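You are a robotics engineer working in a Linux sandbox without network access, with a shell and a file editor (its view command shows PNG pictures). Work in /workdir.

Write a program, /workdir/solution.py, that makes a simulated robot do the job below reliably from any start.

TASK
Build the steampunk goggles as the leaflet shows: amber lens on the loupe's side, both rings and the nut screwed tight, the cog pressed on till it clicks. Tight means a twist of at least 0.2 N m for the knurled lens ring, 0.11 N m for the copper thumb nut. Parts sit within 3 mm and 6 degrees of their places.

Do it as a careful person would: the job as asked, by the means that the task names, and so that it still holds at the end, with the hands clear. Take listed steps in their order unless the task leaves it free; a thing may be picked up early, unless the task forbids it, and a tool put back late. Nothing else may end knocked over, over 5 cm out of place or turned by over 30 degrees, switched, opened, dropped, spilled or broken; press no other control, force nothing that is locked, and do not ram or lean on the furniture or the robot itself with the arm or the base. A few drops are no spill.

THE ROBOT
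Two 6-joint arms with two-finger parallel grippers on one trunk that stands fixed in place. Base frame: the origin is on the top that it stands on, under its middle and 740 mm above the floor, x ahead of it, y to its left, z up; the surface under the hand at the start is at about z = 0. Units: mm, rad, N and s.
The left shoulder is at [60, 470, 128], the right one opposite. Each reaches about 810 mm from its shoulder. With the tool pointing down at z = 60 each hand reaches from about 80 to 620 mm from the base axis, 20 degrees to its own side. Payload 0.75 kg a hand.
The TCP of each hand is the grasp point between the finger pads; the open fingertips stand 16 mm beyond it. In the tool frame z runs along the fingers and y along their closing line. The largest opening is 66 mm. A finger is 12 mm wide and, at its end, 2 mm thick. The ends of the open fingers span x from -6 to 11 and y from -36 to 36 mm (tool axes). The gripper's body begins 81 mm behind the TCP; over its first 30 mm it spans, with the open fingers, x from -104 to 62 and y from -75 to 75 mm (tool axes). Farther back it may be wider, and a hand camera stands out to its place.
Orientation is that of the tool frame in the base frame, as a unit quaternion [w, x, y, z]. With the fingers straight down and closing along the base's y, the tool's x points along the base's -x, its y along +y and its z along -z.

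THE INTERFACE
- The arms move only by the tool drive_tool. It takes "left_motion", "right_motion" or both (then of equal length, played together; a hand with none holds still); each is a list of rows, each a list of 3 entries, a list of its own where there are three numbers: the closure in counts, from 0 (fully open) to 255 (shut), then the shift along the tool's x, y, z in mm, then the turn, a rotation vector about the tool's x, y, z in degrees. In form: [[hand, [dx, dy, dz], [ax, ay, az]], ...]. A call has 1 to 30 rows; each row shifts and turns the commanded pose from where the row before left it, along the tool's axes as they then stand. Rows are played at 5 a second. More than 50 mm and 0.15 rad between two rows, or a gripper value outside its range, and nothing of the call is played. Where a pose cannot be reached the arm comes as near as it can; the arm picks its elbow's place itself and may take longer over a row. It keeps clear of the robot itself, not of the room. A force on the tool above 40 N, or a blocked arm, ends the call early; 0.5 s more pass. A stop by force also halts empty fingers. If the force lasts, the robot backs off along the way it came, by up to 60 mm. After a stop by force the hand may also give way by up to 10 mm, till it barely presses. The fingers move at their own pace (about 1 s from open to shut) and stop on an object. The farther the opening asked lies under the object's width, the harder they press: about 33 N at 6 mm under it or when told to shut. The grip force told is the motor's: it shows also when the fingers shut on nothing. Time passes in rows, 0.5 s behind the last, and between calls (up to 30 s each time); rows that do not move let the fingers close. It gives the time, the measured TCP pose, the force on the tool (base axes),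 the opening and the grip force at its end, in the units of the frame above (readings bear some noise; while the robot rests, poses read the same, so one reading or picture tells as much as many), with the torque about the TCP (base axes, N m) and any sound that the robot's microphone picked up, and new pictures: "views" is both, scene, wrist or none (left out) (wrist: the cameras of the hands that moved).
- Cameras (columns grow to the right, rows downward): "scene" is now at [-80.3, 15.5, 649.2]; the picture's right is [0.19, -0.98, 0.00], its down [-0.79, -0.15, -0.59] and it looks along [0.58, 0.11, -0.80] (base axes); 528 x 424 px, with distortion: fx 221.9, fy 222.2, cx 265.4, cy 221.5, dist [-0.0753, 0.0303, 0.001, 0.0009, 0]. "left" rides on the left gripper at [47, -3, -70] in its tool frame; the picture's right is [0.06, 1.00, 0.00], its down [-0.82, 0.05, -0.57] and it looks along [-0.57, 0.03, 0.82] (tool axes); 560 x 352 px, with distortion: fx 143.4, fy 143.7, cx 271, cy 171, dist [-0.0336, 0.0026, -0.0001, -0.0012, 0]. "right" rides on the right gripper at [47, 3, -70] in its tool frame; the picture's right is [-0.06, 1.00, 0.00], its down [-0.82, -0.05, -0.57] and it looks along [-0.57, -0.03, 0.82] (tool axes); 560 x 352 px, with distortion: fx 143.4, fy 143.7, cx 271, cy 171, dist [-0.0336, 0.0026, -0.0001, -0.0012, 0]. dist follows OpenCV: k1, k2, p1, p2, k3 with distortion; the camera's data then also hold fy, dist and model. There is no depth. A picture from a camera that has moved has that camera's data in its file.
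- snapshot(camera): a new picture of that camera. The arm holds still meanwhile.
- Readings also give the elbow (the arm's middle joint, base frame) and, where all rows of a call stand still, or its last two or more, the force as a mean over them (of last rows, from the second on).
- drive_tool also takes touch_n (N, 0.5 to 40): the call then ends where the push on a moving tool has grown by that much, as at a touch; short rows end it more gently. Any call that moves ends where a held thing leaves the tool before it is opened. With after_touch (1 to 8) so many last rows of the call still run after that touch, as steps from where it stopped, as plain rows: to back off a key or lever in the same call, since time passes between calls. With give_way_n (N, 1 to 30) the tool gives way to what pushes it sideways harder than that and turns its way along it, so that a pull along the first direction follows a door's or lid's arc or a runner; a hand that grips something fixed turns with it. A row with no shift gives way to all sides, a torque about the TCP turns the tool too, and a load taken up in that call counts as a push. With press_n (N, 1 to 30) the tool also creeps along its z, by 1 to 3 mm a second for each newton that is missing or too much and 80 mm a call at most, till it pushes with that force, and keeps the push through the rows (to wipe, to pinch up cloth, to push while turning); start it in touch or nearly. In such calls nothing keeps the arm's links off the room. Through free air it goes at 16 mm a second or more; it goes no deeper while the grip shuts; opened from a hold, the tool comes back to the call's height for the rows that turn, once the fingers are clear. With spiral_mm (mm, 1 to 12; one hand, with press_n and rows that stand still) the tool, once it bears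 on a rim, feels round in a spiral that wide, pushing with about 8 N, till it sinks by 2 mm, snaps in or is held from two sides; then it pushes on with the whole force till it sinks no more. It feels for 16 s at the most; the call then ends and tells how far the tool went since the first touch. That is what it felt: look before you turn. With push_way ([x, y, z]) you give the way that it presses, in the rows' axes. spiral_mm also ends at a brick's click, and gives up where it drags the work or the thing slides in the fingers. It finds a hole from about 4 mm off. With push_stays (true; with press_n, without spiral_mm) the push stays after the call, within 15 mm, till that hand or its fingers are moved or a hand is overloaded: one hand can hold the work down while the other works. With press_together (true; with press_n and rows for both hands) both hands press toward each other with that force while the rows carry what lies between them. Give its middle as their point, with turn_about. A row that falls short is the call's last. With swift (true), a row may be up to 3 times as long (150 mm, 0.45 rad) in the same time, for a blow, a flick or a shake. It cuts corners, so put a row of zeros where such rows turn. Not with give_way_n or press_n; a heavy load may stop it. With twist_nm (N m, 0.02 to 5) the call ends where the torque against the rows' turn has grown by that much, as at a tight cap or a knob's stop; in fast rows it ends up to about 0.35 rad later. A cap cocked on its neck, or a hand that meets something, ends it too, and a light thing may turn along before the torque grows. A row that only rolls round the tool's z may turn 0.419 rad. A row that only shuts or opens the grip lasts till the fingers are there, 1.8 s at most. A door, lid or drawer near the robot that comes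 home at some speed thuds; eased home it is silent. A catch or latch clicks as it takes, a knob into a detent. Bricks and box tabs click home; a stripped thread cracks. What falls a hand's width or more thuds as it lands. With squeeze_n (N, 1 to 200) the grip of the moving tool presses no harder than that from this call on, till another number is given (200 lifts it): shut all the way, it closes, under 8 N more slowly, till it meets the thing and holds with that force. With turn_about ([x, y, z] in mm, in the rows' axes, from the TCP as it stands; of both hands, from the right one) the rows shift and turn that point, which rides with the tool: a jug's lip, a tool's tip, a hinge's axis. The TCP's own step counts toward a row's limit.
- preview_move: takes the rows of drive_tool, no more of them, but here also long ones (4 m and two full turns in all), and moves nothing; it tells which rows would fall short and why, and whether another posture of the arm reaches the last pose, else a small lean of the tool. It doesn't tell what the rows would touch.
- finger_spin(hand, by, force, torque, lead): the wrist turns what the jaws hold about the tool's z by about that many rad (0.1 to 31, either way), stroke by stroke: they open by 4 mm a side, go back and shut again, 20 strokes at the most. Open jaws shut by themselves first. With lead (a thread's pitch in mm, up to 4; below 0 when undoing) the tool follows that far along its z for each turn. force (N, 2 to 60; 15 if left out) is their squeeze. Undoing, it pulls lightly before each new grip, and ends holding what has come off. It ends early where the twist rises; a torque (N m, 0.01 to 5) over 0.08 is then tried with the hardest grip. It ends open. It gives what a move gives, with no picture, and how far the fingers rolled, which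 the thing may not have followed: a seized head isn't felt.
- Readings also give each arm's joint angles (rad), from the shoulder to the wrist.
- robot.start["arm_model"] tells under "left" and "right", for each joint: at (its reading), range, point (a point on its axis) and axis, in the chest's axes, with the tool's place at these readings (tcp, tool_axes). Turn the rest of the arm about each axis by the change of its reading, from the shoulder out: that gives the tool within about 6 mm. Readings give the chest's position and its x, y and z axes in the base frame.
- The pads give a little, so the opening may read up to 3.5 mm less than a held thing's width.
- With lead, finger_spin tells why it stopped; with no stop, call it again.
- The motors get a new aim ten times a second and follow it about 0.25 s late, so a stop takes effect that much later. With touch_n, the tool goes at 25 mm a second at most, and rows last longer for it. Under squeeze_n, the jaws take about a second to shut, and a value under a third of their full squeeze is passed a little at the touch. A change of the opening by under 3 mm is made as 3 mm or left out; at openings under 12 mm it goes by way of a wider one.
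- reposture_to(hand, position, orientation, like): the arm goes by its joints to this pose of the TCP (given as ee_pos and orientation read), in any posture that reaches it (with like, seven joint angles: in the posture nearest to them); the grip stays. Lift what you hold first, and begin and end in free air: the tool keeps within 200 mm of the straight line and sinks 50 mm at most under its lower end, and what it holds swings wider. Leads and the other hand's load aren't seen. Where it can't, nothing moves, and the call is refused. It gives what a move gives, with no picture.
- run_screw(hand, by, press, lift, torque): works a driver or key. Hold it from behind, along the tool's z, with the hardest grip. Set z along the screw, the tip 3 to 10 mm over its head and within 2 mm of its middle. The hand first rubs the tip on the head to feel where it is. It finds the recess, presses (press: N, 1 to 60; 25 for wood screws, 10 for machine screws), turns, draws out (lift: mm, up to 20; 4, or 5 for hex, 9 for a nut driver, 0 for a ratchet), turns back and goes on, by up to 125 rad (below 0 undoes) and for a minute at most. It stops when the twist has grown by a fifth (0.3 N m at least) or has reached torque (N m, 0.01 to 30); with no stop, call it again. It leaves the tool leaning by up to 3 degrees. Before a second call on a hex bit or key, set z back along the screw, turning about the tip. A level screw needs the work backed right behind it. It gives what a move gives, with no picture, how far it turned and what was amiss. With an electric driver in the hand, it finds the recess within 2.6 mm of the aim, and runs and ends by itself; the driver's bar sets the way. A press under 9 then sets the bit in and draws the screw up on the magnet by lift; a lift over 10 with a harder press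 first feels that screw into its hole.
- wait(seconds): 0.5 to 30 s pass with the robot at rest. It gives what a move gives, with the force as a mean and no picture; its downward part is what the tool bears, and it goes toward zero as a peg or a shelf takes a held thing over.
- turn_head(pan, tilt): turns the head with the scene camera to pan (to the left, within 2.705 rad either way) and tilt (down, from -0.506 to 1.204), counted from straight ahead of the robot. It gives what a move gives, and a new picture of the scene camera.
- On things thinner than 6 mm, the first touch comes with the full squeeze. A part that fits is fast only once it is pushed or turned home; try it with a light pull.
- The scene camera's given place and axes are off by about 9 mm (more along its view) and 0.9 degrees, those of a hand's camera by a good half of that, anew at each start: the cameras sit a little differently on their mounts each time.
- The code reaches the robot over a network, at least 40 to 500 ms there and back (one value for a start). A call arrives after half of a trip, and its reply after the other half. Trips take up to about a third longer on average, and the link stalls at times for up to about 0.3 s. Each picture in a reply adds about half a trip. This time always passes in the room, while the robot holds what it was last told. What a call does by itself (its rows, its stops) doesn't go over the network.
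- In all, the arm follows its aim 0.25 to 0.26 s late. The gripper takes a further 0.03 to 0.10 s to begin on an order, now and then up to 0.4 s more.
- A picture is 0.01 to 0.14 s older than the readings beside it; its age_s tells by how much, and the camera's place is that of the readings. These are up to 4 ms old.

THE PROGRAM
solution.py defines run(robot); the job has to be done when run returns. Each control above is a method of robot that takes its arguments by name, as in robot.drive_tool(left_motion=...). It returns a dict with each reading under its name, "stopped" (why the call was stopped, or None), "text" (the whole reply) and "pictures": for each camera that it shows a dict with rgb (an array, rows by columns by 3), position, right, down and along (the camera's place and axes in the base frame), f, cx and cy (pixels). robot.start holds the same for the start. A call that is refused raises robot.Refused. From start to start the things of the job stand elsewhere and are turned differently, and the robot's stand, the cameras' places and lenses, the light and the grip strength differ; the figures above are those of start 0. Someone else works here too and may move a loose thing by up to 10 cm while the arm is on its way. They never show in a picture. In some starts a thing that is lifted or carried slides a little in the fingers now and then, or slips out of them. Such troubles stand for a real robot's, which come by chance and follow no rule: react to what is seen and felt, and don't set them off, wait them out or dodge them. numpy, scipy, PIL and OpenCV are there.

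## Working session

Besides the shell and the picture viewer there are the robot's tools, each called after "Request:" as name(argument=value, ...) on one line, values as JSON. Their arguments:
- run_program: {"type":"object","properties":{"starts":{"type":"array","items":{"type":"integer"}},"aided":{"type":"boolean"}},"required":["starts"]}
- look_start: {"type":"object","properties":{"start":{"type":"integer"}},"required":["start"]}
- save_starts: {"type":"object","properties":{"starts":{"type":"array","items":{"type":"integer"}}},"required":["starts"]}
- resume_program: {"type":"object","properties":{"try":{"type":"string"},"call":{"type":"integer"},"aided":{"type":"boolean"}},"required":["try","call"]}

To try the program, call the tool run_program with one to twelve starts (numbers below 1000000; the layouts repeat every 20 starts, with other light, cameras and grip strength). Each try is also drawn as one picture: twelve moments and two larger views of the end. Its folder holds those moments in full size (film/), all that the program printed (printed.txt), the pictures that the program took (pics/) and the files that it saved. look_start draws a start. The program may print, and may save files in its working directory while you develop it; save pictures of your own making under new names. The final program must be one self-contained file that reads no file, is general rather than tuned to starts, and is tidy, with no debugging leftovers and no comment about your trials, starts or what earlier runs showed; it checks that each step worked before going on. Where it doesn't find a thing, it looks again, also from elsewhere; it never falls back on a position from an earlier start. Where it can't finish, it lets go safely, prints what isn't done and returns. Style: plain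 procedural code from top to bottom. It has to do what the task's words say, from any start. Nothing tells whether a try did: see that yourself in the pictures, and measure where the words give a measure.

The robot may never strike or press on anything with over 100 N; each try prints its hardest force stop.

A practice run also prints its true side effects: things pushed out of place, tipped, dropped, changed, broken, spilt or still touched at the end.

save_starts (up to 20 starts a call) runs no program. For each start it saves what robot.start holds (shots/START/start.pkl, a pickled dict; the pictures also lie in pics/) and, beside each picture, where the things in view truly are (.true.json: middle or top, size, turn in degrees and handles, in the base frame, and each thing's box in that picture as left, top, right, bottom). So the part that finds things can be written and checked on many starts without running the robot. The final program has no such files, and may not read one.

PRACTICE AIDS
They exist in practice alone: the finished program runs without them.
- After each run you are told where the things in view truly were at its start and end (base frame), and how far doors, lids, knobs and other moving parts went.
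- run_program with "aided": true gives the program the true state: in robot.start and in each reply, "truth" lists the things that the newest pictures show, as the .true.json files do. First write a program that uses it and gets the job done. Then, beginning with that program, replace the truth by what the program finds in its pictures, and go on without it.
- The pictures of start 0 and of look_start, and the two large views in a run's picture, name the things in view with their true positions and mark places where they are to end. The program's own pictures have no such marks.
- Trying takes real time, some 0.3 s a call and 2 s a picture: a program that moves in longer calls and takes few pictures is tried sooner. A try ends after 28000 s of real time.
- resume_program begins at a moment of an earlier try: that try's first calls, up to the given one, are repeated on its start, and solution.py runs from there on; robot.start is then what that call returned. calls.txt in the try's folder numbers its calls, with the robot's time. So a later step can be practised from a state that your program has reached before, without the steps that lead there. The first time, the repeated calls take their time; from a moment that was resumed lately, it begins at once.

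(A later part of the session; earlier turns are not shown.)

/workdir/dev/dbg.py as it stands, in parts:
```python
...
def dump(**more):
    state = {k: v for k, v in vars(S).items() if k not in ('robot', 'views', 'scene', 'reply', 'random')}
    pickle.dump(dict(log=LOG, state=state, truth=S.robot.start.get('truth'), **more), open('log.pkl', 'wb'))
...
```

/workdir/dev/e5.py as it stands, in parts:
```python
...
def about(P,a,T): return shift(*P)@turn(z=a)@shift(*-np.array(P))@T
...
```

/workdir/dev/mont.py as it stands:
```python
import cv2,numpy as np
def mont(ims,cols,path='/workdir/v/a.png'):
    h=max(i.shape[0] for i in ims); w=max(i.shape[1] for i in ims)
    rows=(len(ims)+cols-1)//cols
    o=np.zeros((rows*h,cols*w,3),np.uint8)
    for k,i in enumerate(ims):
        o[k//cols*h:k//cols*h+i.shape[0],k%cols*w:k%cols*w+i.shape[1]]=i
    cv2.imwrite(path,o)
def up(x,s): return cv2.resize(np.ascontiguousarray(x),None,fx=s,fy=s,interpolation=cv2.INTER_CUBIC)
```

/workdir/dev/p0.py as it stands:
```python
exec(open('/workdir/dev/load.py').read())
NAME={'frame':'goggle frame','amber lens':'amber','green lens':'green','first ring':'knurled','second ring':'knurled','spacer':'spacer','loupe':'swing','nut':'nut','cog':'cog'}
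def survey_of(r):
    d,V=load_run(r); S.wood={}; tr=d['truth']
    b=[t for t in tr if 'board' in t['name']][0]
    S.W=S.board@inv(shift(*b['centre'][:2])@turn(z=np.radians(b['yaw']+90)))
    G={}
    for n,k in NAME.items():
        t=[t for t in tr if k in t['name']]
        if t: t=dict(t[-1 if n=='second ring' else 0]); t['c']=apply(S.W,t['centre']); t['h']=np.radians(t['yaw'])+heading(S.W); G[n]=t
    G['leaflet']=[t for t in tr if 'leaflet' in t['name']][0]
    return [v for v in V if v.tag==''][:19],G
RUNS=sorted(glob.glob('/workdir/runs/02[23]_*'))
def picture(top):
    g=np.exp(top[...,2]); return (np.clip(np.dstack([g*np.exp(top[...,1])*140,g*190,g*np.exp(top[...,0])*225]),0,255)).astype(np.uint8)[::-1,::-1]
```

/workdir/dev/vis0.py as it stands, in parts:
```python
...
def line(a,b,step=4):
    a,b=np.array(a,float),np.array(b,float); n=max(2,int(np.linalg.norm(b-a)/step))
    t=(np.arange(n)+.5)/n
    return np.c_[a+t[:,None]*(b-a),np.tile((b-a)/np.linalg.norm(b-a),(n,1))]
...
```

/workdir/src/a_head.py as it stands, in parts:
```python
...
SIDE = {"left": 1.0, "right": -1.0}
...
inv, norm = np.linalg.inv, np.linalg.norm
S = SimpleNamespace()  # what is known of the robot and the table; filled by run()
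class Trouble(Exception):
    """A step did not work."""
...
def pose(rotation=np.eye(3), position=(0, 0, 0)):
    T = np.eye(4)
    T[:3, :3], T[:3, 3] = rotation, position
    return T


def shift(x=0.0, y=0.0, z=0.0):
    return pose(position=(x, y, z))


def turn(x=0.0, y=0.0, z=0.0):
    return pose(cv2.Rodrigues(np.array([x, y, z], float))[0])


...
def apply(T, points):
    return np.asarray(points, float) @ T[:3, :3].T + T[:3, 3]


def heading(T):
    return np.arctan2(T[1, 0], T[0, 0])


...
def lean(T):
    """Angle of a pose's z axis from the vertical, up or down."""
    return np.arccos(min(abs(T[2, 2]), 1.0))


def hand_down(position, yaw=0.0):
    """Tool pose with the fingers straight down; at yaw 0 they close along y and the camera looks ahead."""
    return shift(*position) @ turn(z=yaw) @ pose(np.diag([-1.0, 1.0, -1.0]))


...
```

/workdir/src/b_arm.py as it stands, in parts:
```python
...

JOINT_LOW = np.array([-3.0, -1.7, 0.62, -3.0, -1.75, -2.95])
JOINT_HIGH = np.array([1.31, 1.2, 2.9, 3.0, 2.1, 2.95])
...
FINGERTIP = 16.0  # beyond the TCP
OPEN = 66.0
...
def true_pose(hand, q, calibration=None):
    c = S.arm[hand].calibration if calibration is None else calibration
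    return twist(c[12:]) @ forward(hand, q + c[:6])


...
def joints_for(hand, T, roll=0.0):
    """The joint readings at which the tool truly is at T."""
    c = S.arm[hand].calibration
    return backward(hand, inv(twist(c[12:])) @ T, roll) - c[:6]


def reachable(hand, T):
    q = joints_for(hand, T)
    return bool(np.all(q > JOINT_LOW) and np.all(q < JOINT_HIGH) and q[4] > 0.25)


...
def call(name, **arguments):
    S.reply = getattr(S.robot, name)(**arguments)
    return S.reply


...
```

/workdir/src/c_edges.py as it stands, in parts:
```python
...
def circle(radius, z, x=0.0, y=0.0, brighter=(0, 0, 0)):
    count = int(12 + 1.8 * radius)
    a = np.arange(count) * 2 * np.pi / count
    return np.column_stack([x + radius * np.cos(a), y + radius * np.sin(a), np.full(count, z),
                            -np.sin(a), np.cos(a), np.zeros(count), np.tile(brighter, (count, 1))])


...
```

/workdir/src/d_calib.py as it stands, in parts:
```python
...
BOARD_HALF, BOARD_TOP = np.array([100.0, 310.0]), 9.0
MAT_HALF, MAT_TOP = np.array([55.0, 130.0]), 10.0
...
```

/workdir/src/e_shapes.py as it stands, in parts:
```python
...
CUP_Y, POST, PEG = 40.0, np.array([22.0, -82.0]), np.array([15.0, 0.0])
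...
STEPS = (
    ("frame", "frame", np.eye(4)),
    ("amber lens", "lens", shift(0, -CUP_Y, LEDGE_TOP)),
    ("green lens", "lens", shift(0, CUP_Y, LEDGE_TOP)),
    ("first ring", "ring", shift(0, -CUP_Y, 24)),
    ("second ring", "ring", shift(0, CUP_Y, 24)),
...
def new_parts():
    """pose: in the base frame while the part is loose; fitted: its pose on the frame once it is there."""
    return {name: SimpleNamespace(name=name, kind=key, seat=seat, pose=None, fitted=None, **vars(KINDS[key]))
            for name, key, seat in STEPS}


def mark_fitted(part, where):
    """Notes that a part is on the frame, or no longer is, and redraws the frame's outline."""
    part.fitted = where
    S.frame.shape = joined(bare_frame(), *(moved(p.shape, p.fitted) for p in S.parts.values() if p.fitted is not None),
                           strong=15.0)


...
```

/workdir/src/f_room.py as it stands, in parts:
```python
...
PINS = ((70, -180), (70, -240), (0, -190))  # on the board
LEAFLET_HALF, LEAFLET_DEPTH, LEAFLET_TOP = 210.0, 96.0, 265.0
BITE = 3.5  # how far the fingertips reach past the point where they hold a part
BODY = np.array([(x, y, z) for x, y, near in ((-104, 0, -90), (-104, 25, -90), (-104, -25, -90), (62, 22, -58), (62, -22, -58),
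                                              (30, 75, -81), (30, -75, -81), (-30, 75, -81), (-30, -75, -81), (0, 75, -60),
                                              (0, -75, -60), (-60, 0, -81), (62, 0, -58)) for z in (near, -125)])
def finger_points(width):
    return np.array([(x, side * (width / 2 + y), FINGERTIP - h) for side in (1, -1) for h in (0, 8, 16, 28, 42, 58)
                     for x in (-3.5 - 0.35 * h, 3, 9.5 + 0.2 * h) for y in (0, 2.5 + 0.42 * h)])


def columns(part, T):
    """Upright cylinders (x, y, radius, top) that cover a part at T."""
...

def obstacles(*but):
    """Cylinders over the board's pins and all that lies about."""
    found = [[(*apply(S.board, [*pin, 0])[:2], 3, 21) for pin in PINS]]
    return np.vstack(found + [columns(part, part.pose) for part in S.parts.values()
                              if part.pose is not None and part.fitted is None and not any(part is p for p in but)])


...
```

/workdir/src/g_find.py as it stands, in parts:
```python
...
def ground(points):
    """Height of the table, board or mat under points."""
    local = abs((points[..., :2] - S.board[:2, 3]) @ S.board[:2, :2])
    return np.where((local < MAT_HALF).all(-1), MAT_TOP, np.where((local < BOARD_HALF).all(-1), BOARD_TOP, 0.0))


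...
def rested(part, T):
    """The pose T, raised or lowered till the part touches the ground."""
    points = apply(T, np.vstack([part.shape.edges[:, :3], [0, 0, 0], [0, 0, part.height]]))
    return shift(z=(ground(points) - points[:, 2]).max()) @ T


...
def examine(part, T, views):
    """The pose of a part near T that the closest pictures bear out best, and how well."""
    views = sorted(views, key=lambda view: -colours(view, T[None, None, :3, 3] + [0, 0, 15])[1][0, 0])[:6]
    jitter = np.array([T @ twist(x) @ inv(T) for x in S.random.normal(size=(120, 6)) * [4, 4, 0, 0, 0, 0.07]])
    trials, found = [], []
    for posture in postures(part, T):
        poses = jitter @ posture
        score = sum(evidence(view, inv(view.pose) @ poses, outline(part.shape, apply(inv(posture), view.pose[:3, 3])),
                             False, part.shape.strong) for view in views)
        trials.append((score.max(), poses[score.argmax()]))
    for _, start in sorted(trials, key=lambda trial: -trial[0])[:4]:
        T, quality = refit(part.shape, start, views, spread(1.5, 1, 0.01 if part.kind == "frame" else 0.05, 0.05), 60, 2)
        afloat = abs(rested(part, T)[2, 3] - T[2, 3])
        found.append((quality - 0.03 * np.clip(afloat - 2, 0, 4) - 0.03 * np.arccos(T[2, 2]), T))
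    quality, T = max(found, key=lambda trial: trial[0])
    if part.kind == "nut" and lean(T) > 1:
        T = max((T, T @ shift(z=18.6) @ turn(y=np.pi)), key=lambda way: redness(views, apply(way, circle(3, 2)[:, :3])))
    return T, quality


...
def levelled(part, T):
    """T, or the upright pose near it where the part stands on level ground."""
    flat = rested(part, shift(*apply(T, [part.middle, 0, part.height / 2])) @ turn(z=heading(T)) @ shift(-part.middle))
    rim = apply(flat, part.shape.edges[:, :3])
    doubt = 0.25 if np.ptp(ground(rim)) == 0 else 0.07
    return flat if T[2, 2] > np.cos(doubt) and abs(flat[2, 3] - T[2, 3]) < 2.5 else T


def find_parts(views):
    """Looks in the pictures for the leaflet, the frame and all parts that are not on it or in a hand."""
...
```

View /workdir/v/a.png

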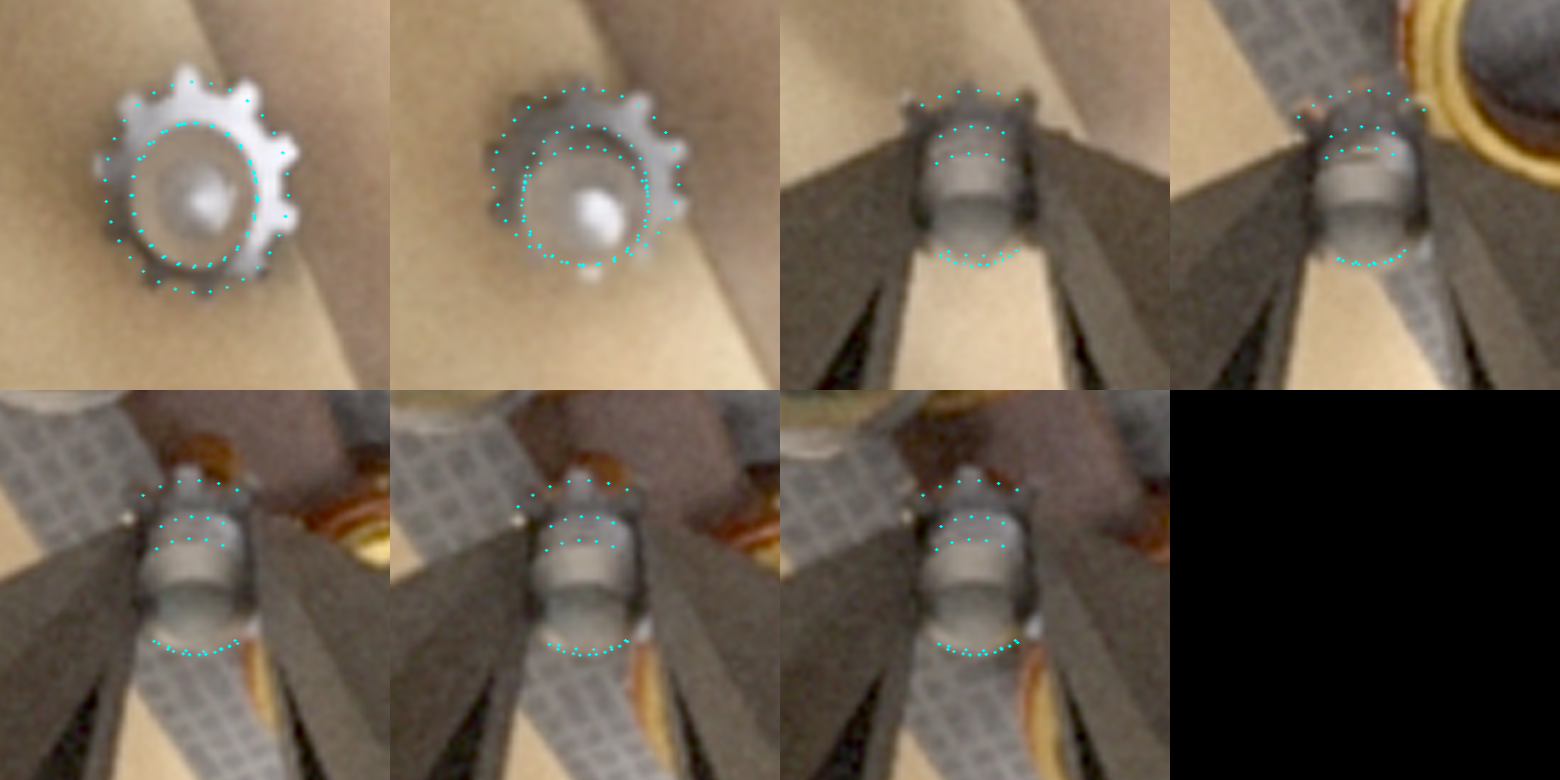

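```bash
cd /workdir; python3 - <<'E'
p='/workdir/src/f_room.py'; s=open(p).read()
i=s.index('def obstacles')
s=s[:i]+'''def loose_parts():
    return [part for part in S.parts.values() if part.pose is not None and part.fitted is None]


def obstacles(*but):
    """Cylinders over the board's pins and all that lies about."""
    pins = [(*apply(S.board, [*pin, 0])[:2], 3, 21) for pin in PINS]
    return np.vstack([pins] + [columns(part, part.pose) for part in loose_parts() if not any(part is p for p in but)])


def off_things(points, things, upward=1.0):
    """Least distance from points to upright cylinders; distances upward count so many times."""
    beside = norm(points[:, None, :2] - things[:, :2], axis=2) - things[:, 2]
    return np.maximum(beside, upward * (points[:, 2:] - things[:, 3])).min()


def off_ground(points, upward=1.0):
    beside = (abs(apply(inv(S.board), points)[:, :2]) - BOARD_HALF).max(1)
    return min(upward * points[:, 2].min(), np.maximum(beside, upward * (points[:, 2] - BOARD_TOP)).min())


def off_fixtures(points):
    """Least distance from points to the leaflet, the camera's pole and the arms' feet."""
    x, y, z = abs(apply(inv(S.leaflet), points)).T
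    return min(np.maximum(y - LEAFLET_HALF, x - LEAFLET_DEPTH * (1 - z / LEAFLET_TOP)).min() - 5,
               norm(points[:, :2], axis=1).min() - 50, norm(abs(points[:, :2]) - [60, 470], axis=1).min() - 95)


def gap(these, those):
    """Least distance across between two sets of cylinders."""
    return (norm(these[:, None, :2] - those[:, :2], axis=2) - these[:, 2:3] - those[:, 2]).min()


def strain(hand, T, width, things):
    """How awkward it is to have the hand at T: 0 at best, infinite where it cannot be."""
    q = joints_for(hand, T)
    if not allowed(q):
        return np.inf
    body, fingers = apply(T, BODY), apply(T, finger_points(width))
    room = min(off_things(fingers, things, 3.0), off_ground(fingers, 3.0), off_things(body, things) - 5,
               off_ground(body) - 5, off_fixtures(np.vstack([body, fingers])))
    if room < 1.5:
        return np.inf
    stretch = 0.3 * max(1.5 - q[2], 0) + 3 * max(0.85 - q[2], 0) + 15 * max(q[0] - JOINT_HIGH[0] + 0.04, 0)
    return 0.03 * max(9 - room, 0) ** 2 + 2 * lean(T) + stretch + 0.1 * q[5] ** 2 + max(abs(q[3]) - 0.6, 0)


def wide(part):
    """Opening with which the fingers go round a part."""
    return min(OPEN, 2 * part.radius + 16)


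def grasp(point, spin, pitch=0.0, pad=2.0):
    """Tool pose, in a part's frame, that holds it at a point."""
    return shift(*point) @ turn(z=spin) @ turn(y=pitch) @ hand_down([0, 0, FINGERTIP - BITE]) @ shift(-pad)


def tilt(T):
    return np.arccos(np.clip(T[2, 2], -1, 1))


def grasps(part, T):
    """Ways to take a part at T, each with what speaks against it. A toppled part has its y axis level."""
    if part.kind == "frame":
        taken = [p.seat[1, 3] for p in S.parts.values() if p.kind == "ring" and p.fitted is not None and not p.fast]
        return [(grasp([0, y, part.hold], spin + skew, pitch), abs(skew) + 2 * abs(pitch))
                for y in (CUP_Y, -CUP_Y) if y not in taken
                for spin in (np.pi / 2, -np.pi / 2) for skew in (-0.3, 0, 0.3) for pitch in (-0.25, 0, 0.25)]
    if tilt(T) > TOPPLED:
        return [(grasp([0, 0, part.hold + 1], spin, side * (pitch - tilt(T))), 0) for spin, side in ((0, 1), (np.pi, -1))
                for pitch in (0, 0.3, 0.5, 0.62, 0.72)]
    spins = np.radians(np.arange(0, 360, 15))
    if part.kind == "loupe":
        spins = spins[abs(np.cos(spins)) > 0.8]
    return [(grasp([0, 0, part.hold + 5 * abs(pitch)], spin, pitch), 2 * abs(pitch)) for spin in spins
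            for pitch in (0, -0.2, 0.2, -0.4, 0.4)]


def route(hand, A, B, carried):
    """Poses through which the hand gets from A to B clear of the fixtures, turning on the way, first or last; or None."""
    points = np.vstack([BODY, [0, 0, FINGERTIP], carried])

    def clear(a, b):
        qa, qb = joints_for(hand, a), joints_for(hand, b)
        between = [pose(true_pose(hand, qa + t * (qb - qa))[:3, :3], a[:3, 3] + t * (b[:3, 3] - a[:3, 3]))
                   for t in np.arange(1, 8) / 8]
        return all(allowed(joints_for(hand, T), 0.02) and off_fixtures(apply(T, points)) > 0 for T in between)
    middle = shift(*(A[:3, 3] + B[:3, 3]) / 2)
    for through in ([], [pose(A[:3, :3], B[:3, 3])], [pose(B[:3, :3], A[:3, 3])],
                    [middle @ pose(A[:3, :3]), middle @ pose(B[:3, :3])]):
        poses = [A] + through + [B]
        if all(reachable(hand, T) for T in through) and all(map(clear, poses, poses[1:])):
            return poses[1:]
    return None


def extent(part, held):
    """Points on a held part's rim, in the tool frame."""
    return apply(held, part.shape.edges[::7, :3])


def plan(part, targets):
    """The easiest way to take a part and bring it to one of the targets (pose, what speaks against it), or None."""
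    things, best, lift = obstacles(part), SimpleNamespace(cost=np.inf), shift(z=45)
    ways = [(cost + strain(hand, part.pose @ hold, wide(part), things), hand, hold)
            for hand in HANDS for hold, cost in grasps(part, part.pose)]
    for cost, hand, hold in sorted(ways, key=lambda way: way[0]):
        for target, more in targets:
            if cost + more < best.cost - 0.1:
                total = cost + more + strain(hand, target @ hold, 2 * part.radius + 6, things)
                if total < best.cost and route(hand, lift @ part.pose @ hold, lift @ target @ hold, extent(part, inv(hold))):
                    best = SimpleNamespace(cost=total, hand=hand, hold=hold, target=target)
    return best if best.cost < np.inf else None


def spun(T, part):
    """All poses in which a part sits as at T."""
    return [T @ turn(z=spin) for spin in np.radians(np.arange(0, 360, 360 if part.kind == "loupe" else 20))]


def travel_height(a, b, reach):
    """Height that clears all within reach of the way from a to b."""
    things = obstacles(*(arm.holding for arm in S.arm.values()))
    span = (b - a)[:2]
    along = np.clip((things[:, :2] - a[:2]) @ span / max(span @ span, 1e-6), 0, 1)
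    near = norm(things[:, :2] - a[:2] - along[:, None] * span, axis=1) < things[:, 2] + reach
    return max(things[near, 3].max(initial=0), 30 if norm(span) > 60 else MAT_TOP) + 14


# ---------------------------------------------------------------- where to work, and where to put things aside

def on_strap(site, hand, height):
    """Pose of a hand that leans outward with its fingertips on the end of the frame's strap on its own side."""
    return (site @ shift(0, SIDE[hand] * 110, 3 + height) @ turn(x=-SIDE[hand] * 0.65) @ hand_down([0, 0, FINGERTIP])
            @ shift(-2.5))


def in_the_way(part, T, site):
    """Whether a part at T would hinder the frame at a site, or a hand that holds it down there."""
    own = columns(part, T)
    if gap(own, columns(S.frame, site)) < max(7, 20 - part.radius):
        return True
    points = np.vstack([apply(on_strap(site, hand, 0), np.vstack([BODY, finger_points(0)])) for hand in HANDS])
    return part.kind not in ("lens", "ring") and off_things(points, own) < 6


def hindrances(site):
    return [part for part in loose_parts() if part is not S.frame and in_the_way(part, part.pose, site)]


def site_strain(site):
    """How awkward it is for both hands to work on the frame at a site."""
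    pins, footprint = obstacles(*S.parts.values()), columns(S.frame, site)
    if gap(footprint, pins) < 6 or (abs(apply(inv(S.board), footprint[:, :3])[:, :2]) > BOARD_HALF - 15).any():
        return np.inf
    total = 2.0 * len(hindrances(site)) + 0.4 * np.ptp(ground(apply(site, [[20, 0, 0], [-20, 0, 0]])))
    for hand, point in (("left", (0, CUP_Y)), ("left", (0, -CUP_Y)), ("right", (0, -CUP_Y)), ("right", POST), ("right", PEG)):
        total += strain(hand, hand_down(apply(site, [*point, 50]), -SIDE[hand]), 0, pins)
    return total + sum(strain(hand, on_strap(site, hand, 2), 0, pins) for hand in HANDS)


def sites():
    return [shift(x, y, ground(np.array([x, y]))) @ turn(z=yaw)
            for x in range(215, 295, 13) for y in range(-20, 61, 16) for yaw in (-0.25, 0, 0.25)]


def spots(part, tilts):
    """Free, level places for a part at the given tilts, from which the hand on its seat's side can take it on."""
    hand, things, found = HANDS[int(part.seat[1, 3] <= 0)], obstacles(part), []
    size = 35 if part.kind == "loupe" else part.radius
    for x in range(140, 420, 30):
        for y in range(-320, 321, 40):
            rim = circle(size + 6, 0, x, y)[:, :3]
            if np.ptp(ground(rim)) > 0 or gap(np.array([[x, y, size]]), things) < 25 or off_fixtures(rim) < 10:
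                continue
            onward = None
            for yaw in np.arange(8) * np.pi / 4:
                T = [rested(part, shift(x, y) @ turn(z=yaw) @ turn(y=angle) @ shift(-part.middle, 0, -part.height / 2))
                     for angle in tilts]
                if onward is None or tilts[0] > TOPPLED or part.kind == "loupe":
                    holds = [grasp([0, 0, part.hold], spin, side * max(tilts[0] - 0.62, 0))
                             for spin, side in ((0, -1), (np.pi, 1))]
                    onward = np.inf if in_the_way(part, T[0], S.site) else min(
                        strain(hand, T[0] @ hold, wide(part), things) for hold in holds)
                found += [(target, onward + 2 * abs(angle - tilts[0])) for target, angle in zip(T, tilts)]
    return sorted((spot for spot in found if spot[1] < np.inf), key=lambda spot: spot[1])
'''
s=s.replace("BITE = 3.5","TOPPLED = 0.9  # a part that is tilted more has to be stood up\nBITE = 3.5")
open(p,'w').write(s)

p='/workdir/src/b_arm.py'; s=open(p).read()
s=s.replace('''def reachable(hand, T):
    q = joints_for(hand, T)
    return bool(np.all(q > JOINT_LOW) and np.all(q < JOINT_HIGH) and q[4] > 0.25)
''','''def allowed(q, slack=0.0):
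    return bool(np.all(q > JOINT_LOW - slack) and np.all(q < JOINT_HIGH + slack))


def reachable(hand, T):
    return allowed(joints_for(hand, T))
''').replace("-3.0, -1.75, -2.95])","-3.0, 0.25, -2.95])")
s=s.replace('''    S.reply = getattr(S.robot, name)(**arguments)
''','''    S.reply = getattr(S.robot, name)(**arguments)
    S.heard += " ".join(line for line in S.reply["text"].splitlines() if line.startswith("heard"))
''')
open(p,'w').write(s)
p='/workdir/src/e_shapes.py'; s=open(p).read()
s=s.replace("pose=None, fitted=None, **vars","pose=None, fitted=None, fast=False, **vars")
open(p,'w').write(s)
E
cat > dev/p14.py <<'E'
exec(open('/workdir/dev/p0.py').read())
import sys,os
RUNS=sorted(RUNS,key=lambda r:int(r.split('start')[-1]))
def say(*a): pass
for n in map(int,sys.argv[1:]):
    V,G=survey_of(RUNS[n-100]); S.parts=new_parts(); S.frame=S.parts['frame']
    find_parts(V); pickle.dump((S.board,S.leaflet,{k:p.pose for k,p in S.parts.items()},S.arm),open(f'cache/found{n}.pkl','wb'))
E
(python3 dev/p14.py $(seq 100 109) &  python3 dev/p14.py $(seq 110 119) ; wait); ls cache | wc -l
```

```text
40
```

```bash
cd /workdir; cat >> src/f_room.py <<'E'


def way_aside(part):
    """A way to a free place, at which a toppled part is stood up if that can be done at once."""
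    if tilt(part.pose) <= TOPPLED:
        return plan(part, spots(part, [0]))
    return plan(part, spots(part, [0, 0.12, 0.22])) or plan(part, spots(part, [np.pi / 2, np.pi / 2 + 0.1]))


def way_to_site():
    """Chooses the work site. Gives a way to bring the frame there, or None if it may stay."""
    S.site = S.frame.pose
    stay = site_strain(S.site) - (6 if any(part.fitted is not None for part in S.parts.values()) else 1.5)
    if stay < 2:
        return None
    way = plan(S.frame, sorted((site for site in ((T, site_strain(T)) for T in sites()) if site[1] < stay),
                               key=lambda site: site[1]))
    if way:
        S.site = way.target
    elif stay == np.inf:
        raise Trouble("the frame cannot be brought to where both hands reach it")
    return way


def way_to_seat(part):
    """A way to the part's seat if there is an easy one, else to a place from which there will be."""
    way = None
    if tilt(part.pose) < (0.2 if part.kind == "cog" else TOPPLED):
        way = plan(part, [(S.frame.pose @ shift(z=part.rest + 0.5) @ T, 0) for T in spun(part.seat, part)])
    if way is None or way.cost > 4:
        other = way_aside(part)
        if other and (way is None or other.cost + 1.5 < way.cost):
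            return other
    if way:
        way.seat = shift(z=-part.rest - 0.5) @ inv(S.frame.pose) @ way.target
    return way


def next_way(part):
    """The next thing to carry so that a part gets onto the frame or can be fastened there; None if all is ready."""
    way = way_to_site()
    hindering = hindrances(S.site)
    if hindering:
        part, way = hindering[0], way_aside(hindering[0])
    elif way or part.fitted is not None:
        return way
    else:
        way = way_to_seat(part)
    neighbours = sorted((p for p in loose_parts() if p is not part and p is not S.frame),
                        key=lambda p: gap(columns(p, p.pose), columns(part, part.pose)))
    for neighbour in neighbours[:1]:
        if way is None and gap(columns(neighbour, neighbour.pose), columns(part, part.pose)) < 40:
            way = way_aside(neighbour)
    if way is None:
        raise Trouble(f"no hand can take the {part.name} where it lies")
    return way
E
sed -i 's/best = SimpleNamespace(cost=total, hand=hand, hold=hold, target=target)/best = SimpleNamespace(cost=total, part=part, hand=hand, hold=hold, target=target, seat=None)/' src/f_room.py
python3 - <<'E'
p='/workdir/src/g_find.py'; s=open(p).read()
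s=s.replace('''    """T, or the upright pose near it where the part stands on level ground."""
''','''    """T, made upright if it nearly is so on level ground; a toppled part is given a level y axis."""
    if tilt(T) > TOPPLED and part.kind != "loupe":
        return shift(*T[:3, 3]) @ turn(z=np.arctan2(T[1, 2], T[0, 2])) @ turn(y=tilt(T))
''').replace("0.03 * np.arccos(T[2, 2])","0.03 * tilt(T)").replace("T[2, 2] > np.cos(doubt)","tilt(T) < doubt")
open(p,'w').write(s)
E
cat > dev/p15.py <<'E'
exec(open('/workdir/dev/load.py').read())
import sys
def hy(T): return round(np.degrees(heading(-T)))
for n in map(int,sys.argv[1:]):
    S.parts=new_parts(); S.frame=S.parts['frame']
    S.board,S.leaflet,P,S.arm=pickle.load(open(f'cache/found{n}.pkl','rb'))
    for k,p in S.parts.items(): p.pose=levelled(p,P[k]) if tilt(P[k])>.9 else P[k]
    out=[]; t0=time.time()
    try:
      for name,_,_ in STEPS[1:]:
        p=S.parts[name]
        for k in range(8):
            w=next_way(p); q=w.part
            out.append(f"{q.name[:3]}.{w.hand[0]}{w.cost:.1f}"+(f"p{lean(w.target@w.hold):.1f}" if lean(w.target@w.hold)>.05 else '')+('' if w.seat is not None else f"->({w.target[0,3]:.0f},{w.target[1,3]:.0f},{np.degrees(heading(w.target)):.0f},t{tilt(w.target):.1f})"))
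            if w.seat is not None: mark_fitted(q,w.seat); break
            q.pose=w.target if tilt(w.target)>.9 or tilt(w.target)<.01 else rested(q,shift(*w.target[:3,3]))
    except Trouble as e: out.append('!!'+str(e))
    print(n,' '.join(out),round(time.time()-t0),flush=True)
E
(python3 dev/p15.py $(seq 100 109) > /tmp/a.txt 2>&1 &  python3 dev/p15.py $(seq 110 119) >/tmp/b.txt 2>&1; wait); cat /tmp/a.txt /tmp/b.txt
```

```text
Traceback (most recent call last):
  File "/workdir/dev/p15.py", line 13, in <module>
    w=next_way(p); q=w.part
  File "/workdir/src/f_room.py", line 257, in next_way
    way = way_to_site()
  File "/workdir/src/f_room.py", line 232, in way_to_site
    way = plan(S.frame, sorted((site for site in ((T, site_strain(T)) for T in sites()) if site[1] < stay),
                        ~~~~~~^^^^^^^^^^^^^^^^^^^^^^^^^^^^^^^^^^^^^^^^^^^^^^^^^^^^^^^^^^^^^^^^^^^^^^^^^^^^^
  File "/workdir/src/f_room.py", line 232, in <genexpr>
    way = plan(S.frame, sorted((site for site in ((T, site_strain(T)) for T in sites()) if site[1] < stay),
                                                 ^^^^^^^^^^^^^^^^^^^^^^^^^^^^^^^^^^^^^^
  File "/workdir/src/f_room.py", line 232, in <genexpr>
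    way = plan(S.frame, sorted((site for site in ((T, site_strain(T)) for T in sites()) if site[1] < stay),
                                                      ~~~~~~~~~~~^^^
  File "/workdir/src/f_room.py", line 186, in site_strain
    total = 2.0 * len(hindrances(site)) + 0.4 * np.ptp(ground(apply(site, [[20, 0, 0], [-20, 0, 0]])))
                      ~~~~~~~~~~^^^^^^
  File "/workdir/src/f_room.py", line 178, in hindrances
    return [part for part in loose_parts() if part is not S.frame and in_the_way(part, part.pose, site)]
                                                                      ~~~~~~~~~~^^^^^^^^^^^^^^^^^^^^^^^
  File "/workdir/src/f_room.py", line 173, in in_the_way
    points = np.vstack([apply(on_strap(site, hand, 0), np.vstack([BODY, finger_points(0)])) for hand in HANDS])
                              ~~~~~~~~^^^^^^^^^^^^^^^
TypeError: on_strap() takes 2 positional arguments but 3 were given
Traceback (most recent call last):
  File "/workdir/dev/p15.py", line 13, in <module>
    w=next_way(p); q=w.part
  File "/workdir/src/f_room.py", line 257, in next_way
    way = way_to_site()
  File "/workdir/src/f_room.py", line 232, in way_to_site
    way = plan(S.frame, sorted((site for site in ((T, site_strain(T)) for T in sites()) if site[1] < stay),
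                        ~~~~~~^^^^^^^^^^^^^^^^^^^^^^^^^^^^^^^^^^^^^^^^^^^^^^^^^^^^^^^^^^^^^^^^^^^^^^^^^^^^^
  File "/workdir/src/f_room.py", line 232, in <genexpr>
    way = plan(S.frame, sorted((site for site in ((T, site_strain(T)) for T in sites()) if site[1] < stay),
                                                 ^^^^^^^^^^^^^^^^^^^^^^^^^^^^^^^^^^^^^^
  File "/workdir/src/f_room.py", line 232, in <genexpr>
    way = plan(S.frame, sorted((site for site in ((T, site_strain(T)) for T in sites()) if site[1] < stay),
                                                      ~~~~~~~~~~~^^^
  File "/workdir/src/f_room.py", line 186, in site_strain
    total = 2.0 * len(hindrances(site)) + 0.4 * np.ptp(ground(apply(site, [[20, 0, 0], [-20, 0, 0]])))
                      ~~~~~~~~~~^^^^^^
  File "/workdir/src/f_room.py", line 178, in hindrances
    return [part for part in loose_parts() if part is not S.frame and in_the_way(part, part.pose, site)]
                                                                      ~~~~~~~~~~^^^^^^^^^^^^^^^^^^^^^^^
  File "/workdir/src/f_room.py", line 173, in in_the_way
    points = np.vstack([apply(on_strap(site, hand, 0), np.vstack([BODY, finger_points(0)])) for hand in HANDS])
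                              ~~~~~~~~^^^^^^^^^^^^^^^
TypeError: on_strap() takes 2 positional arguments but 3 were given
```

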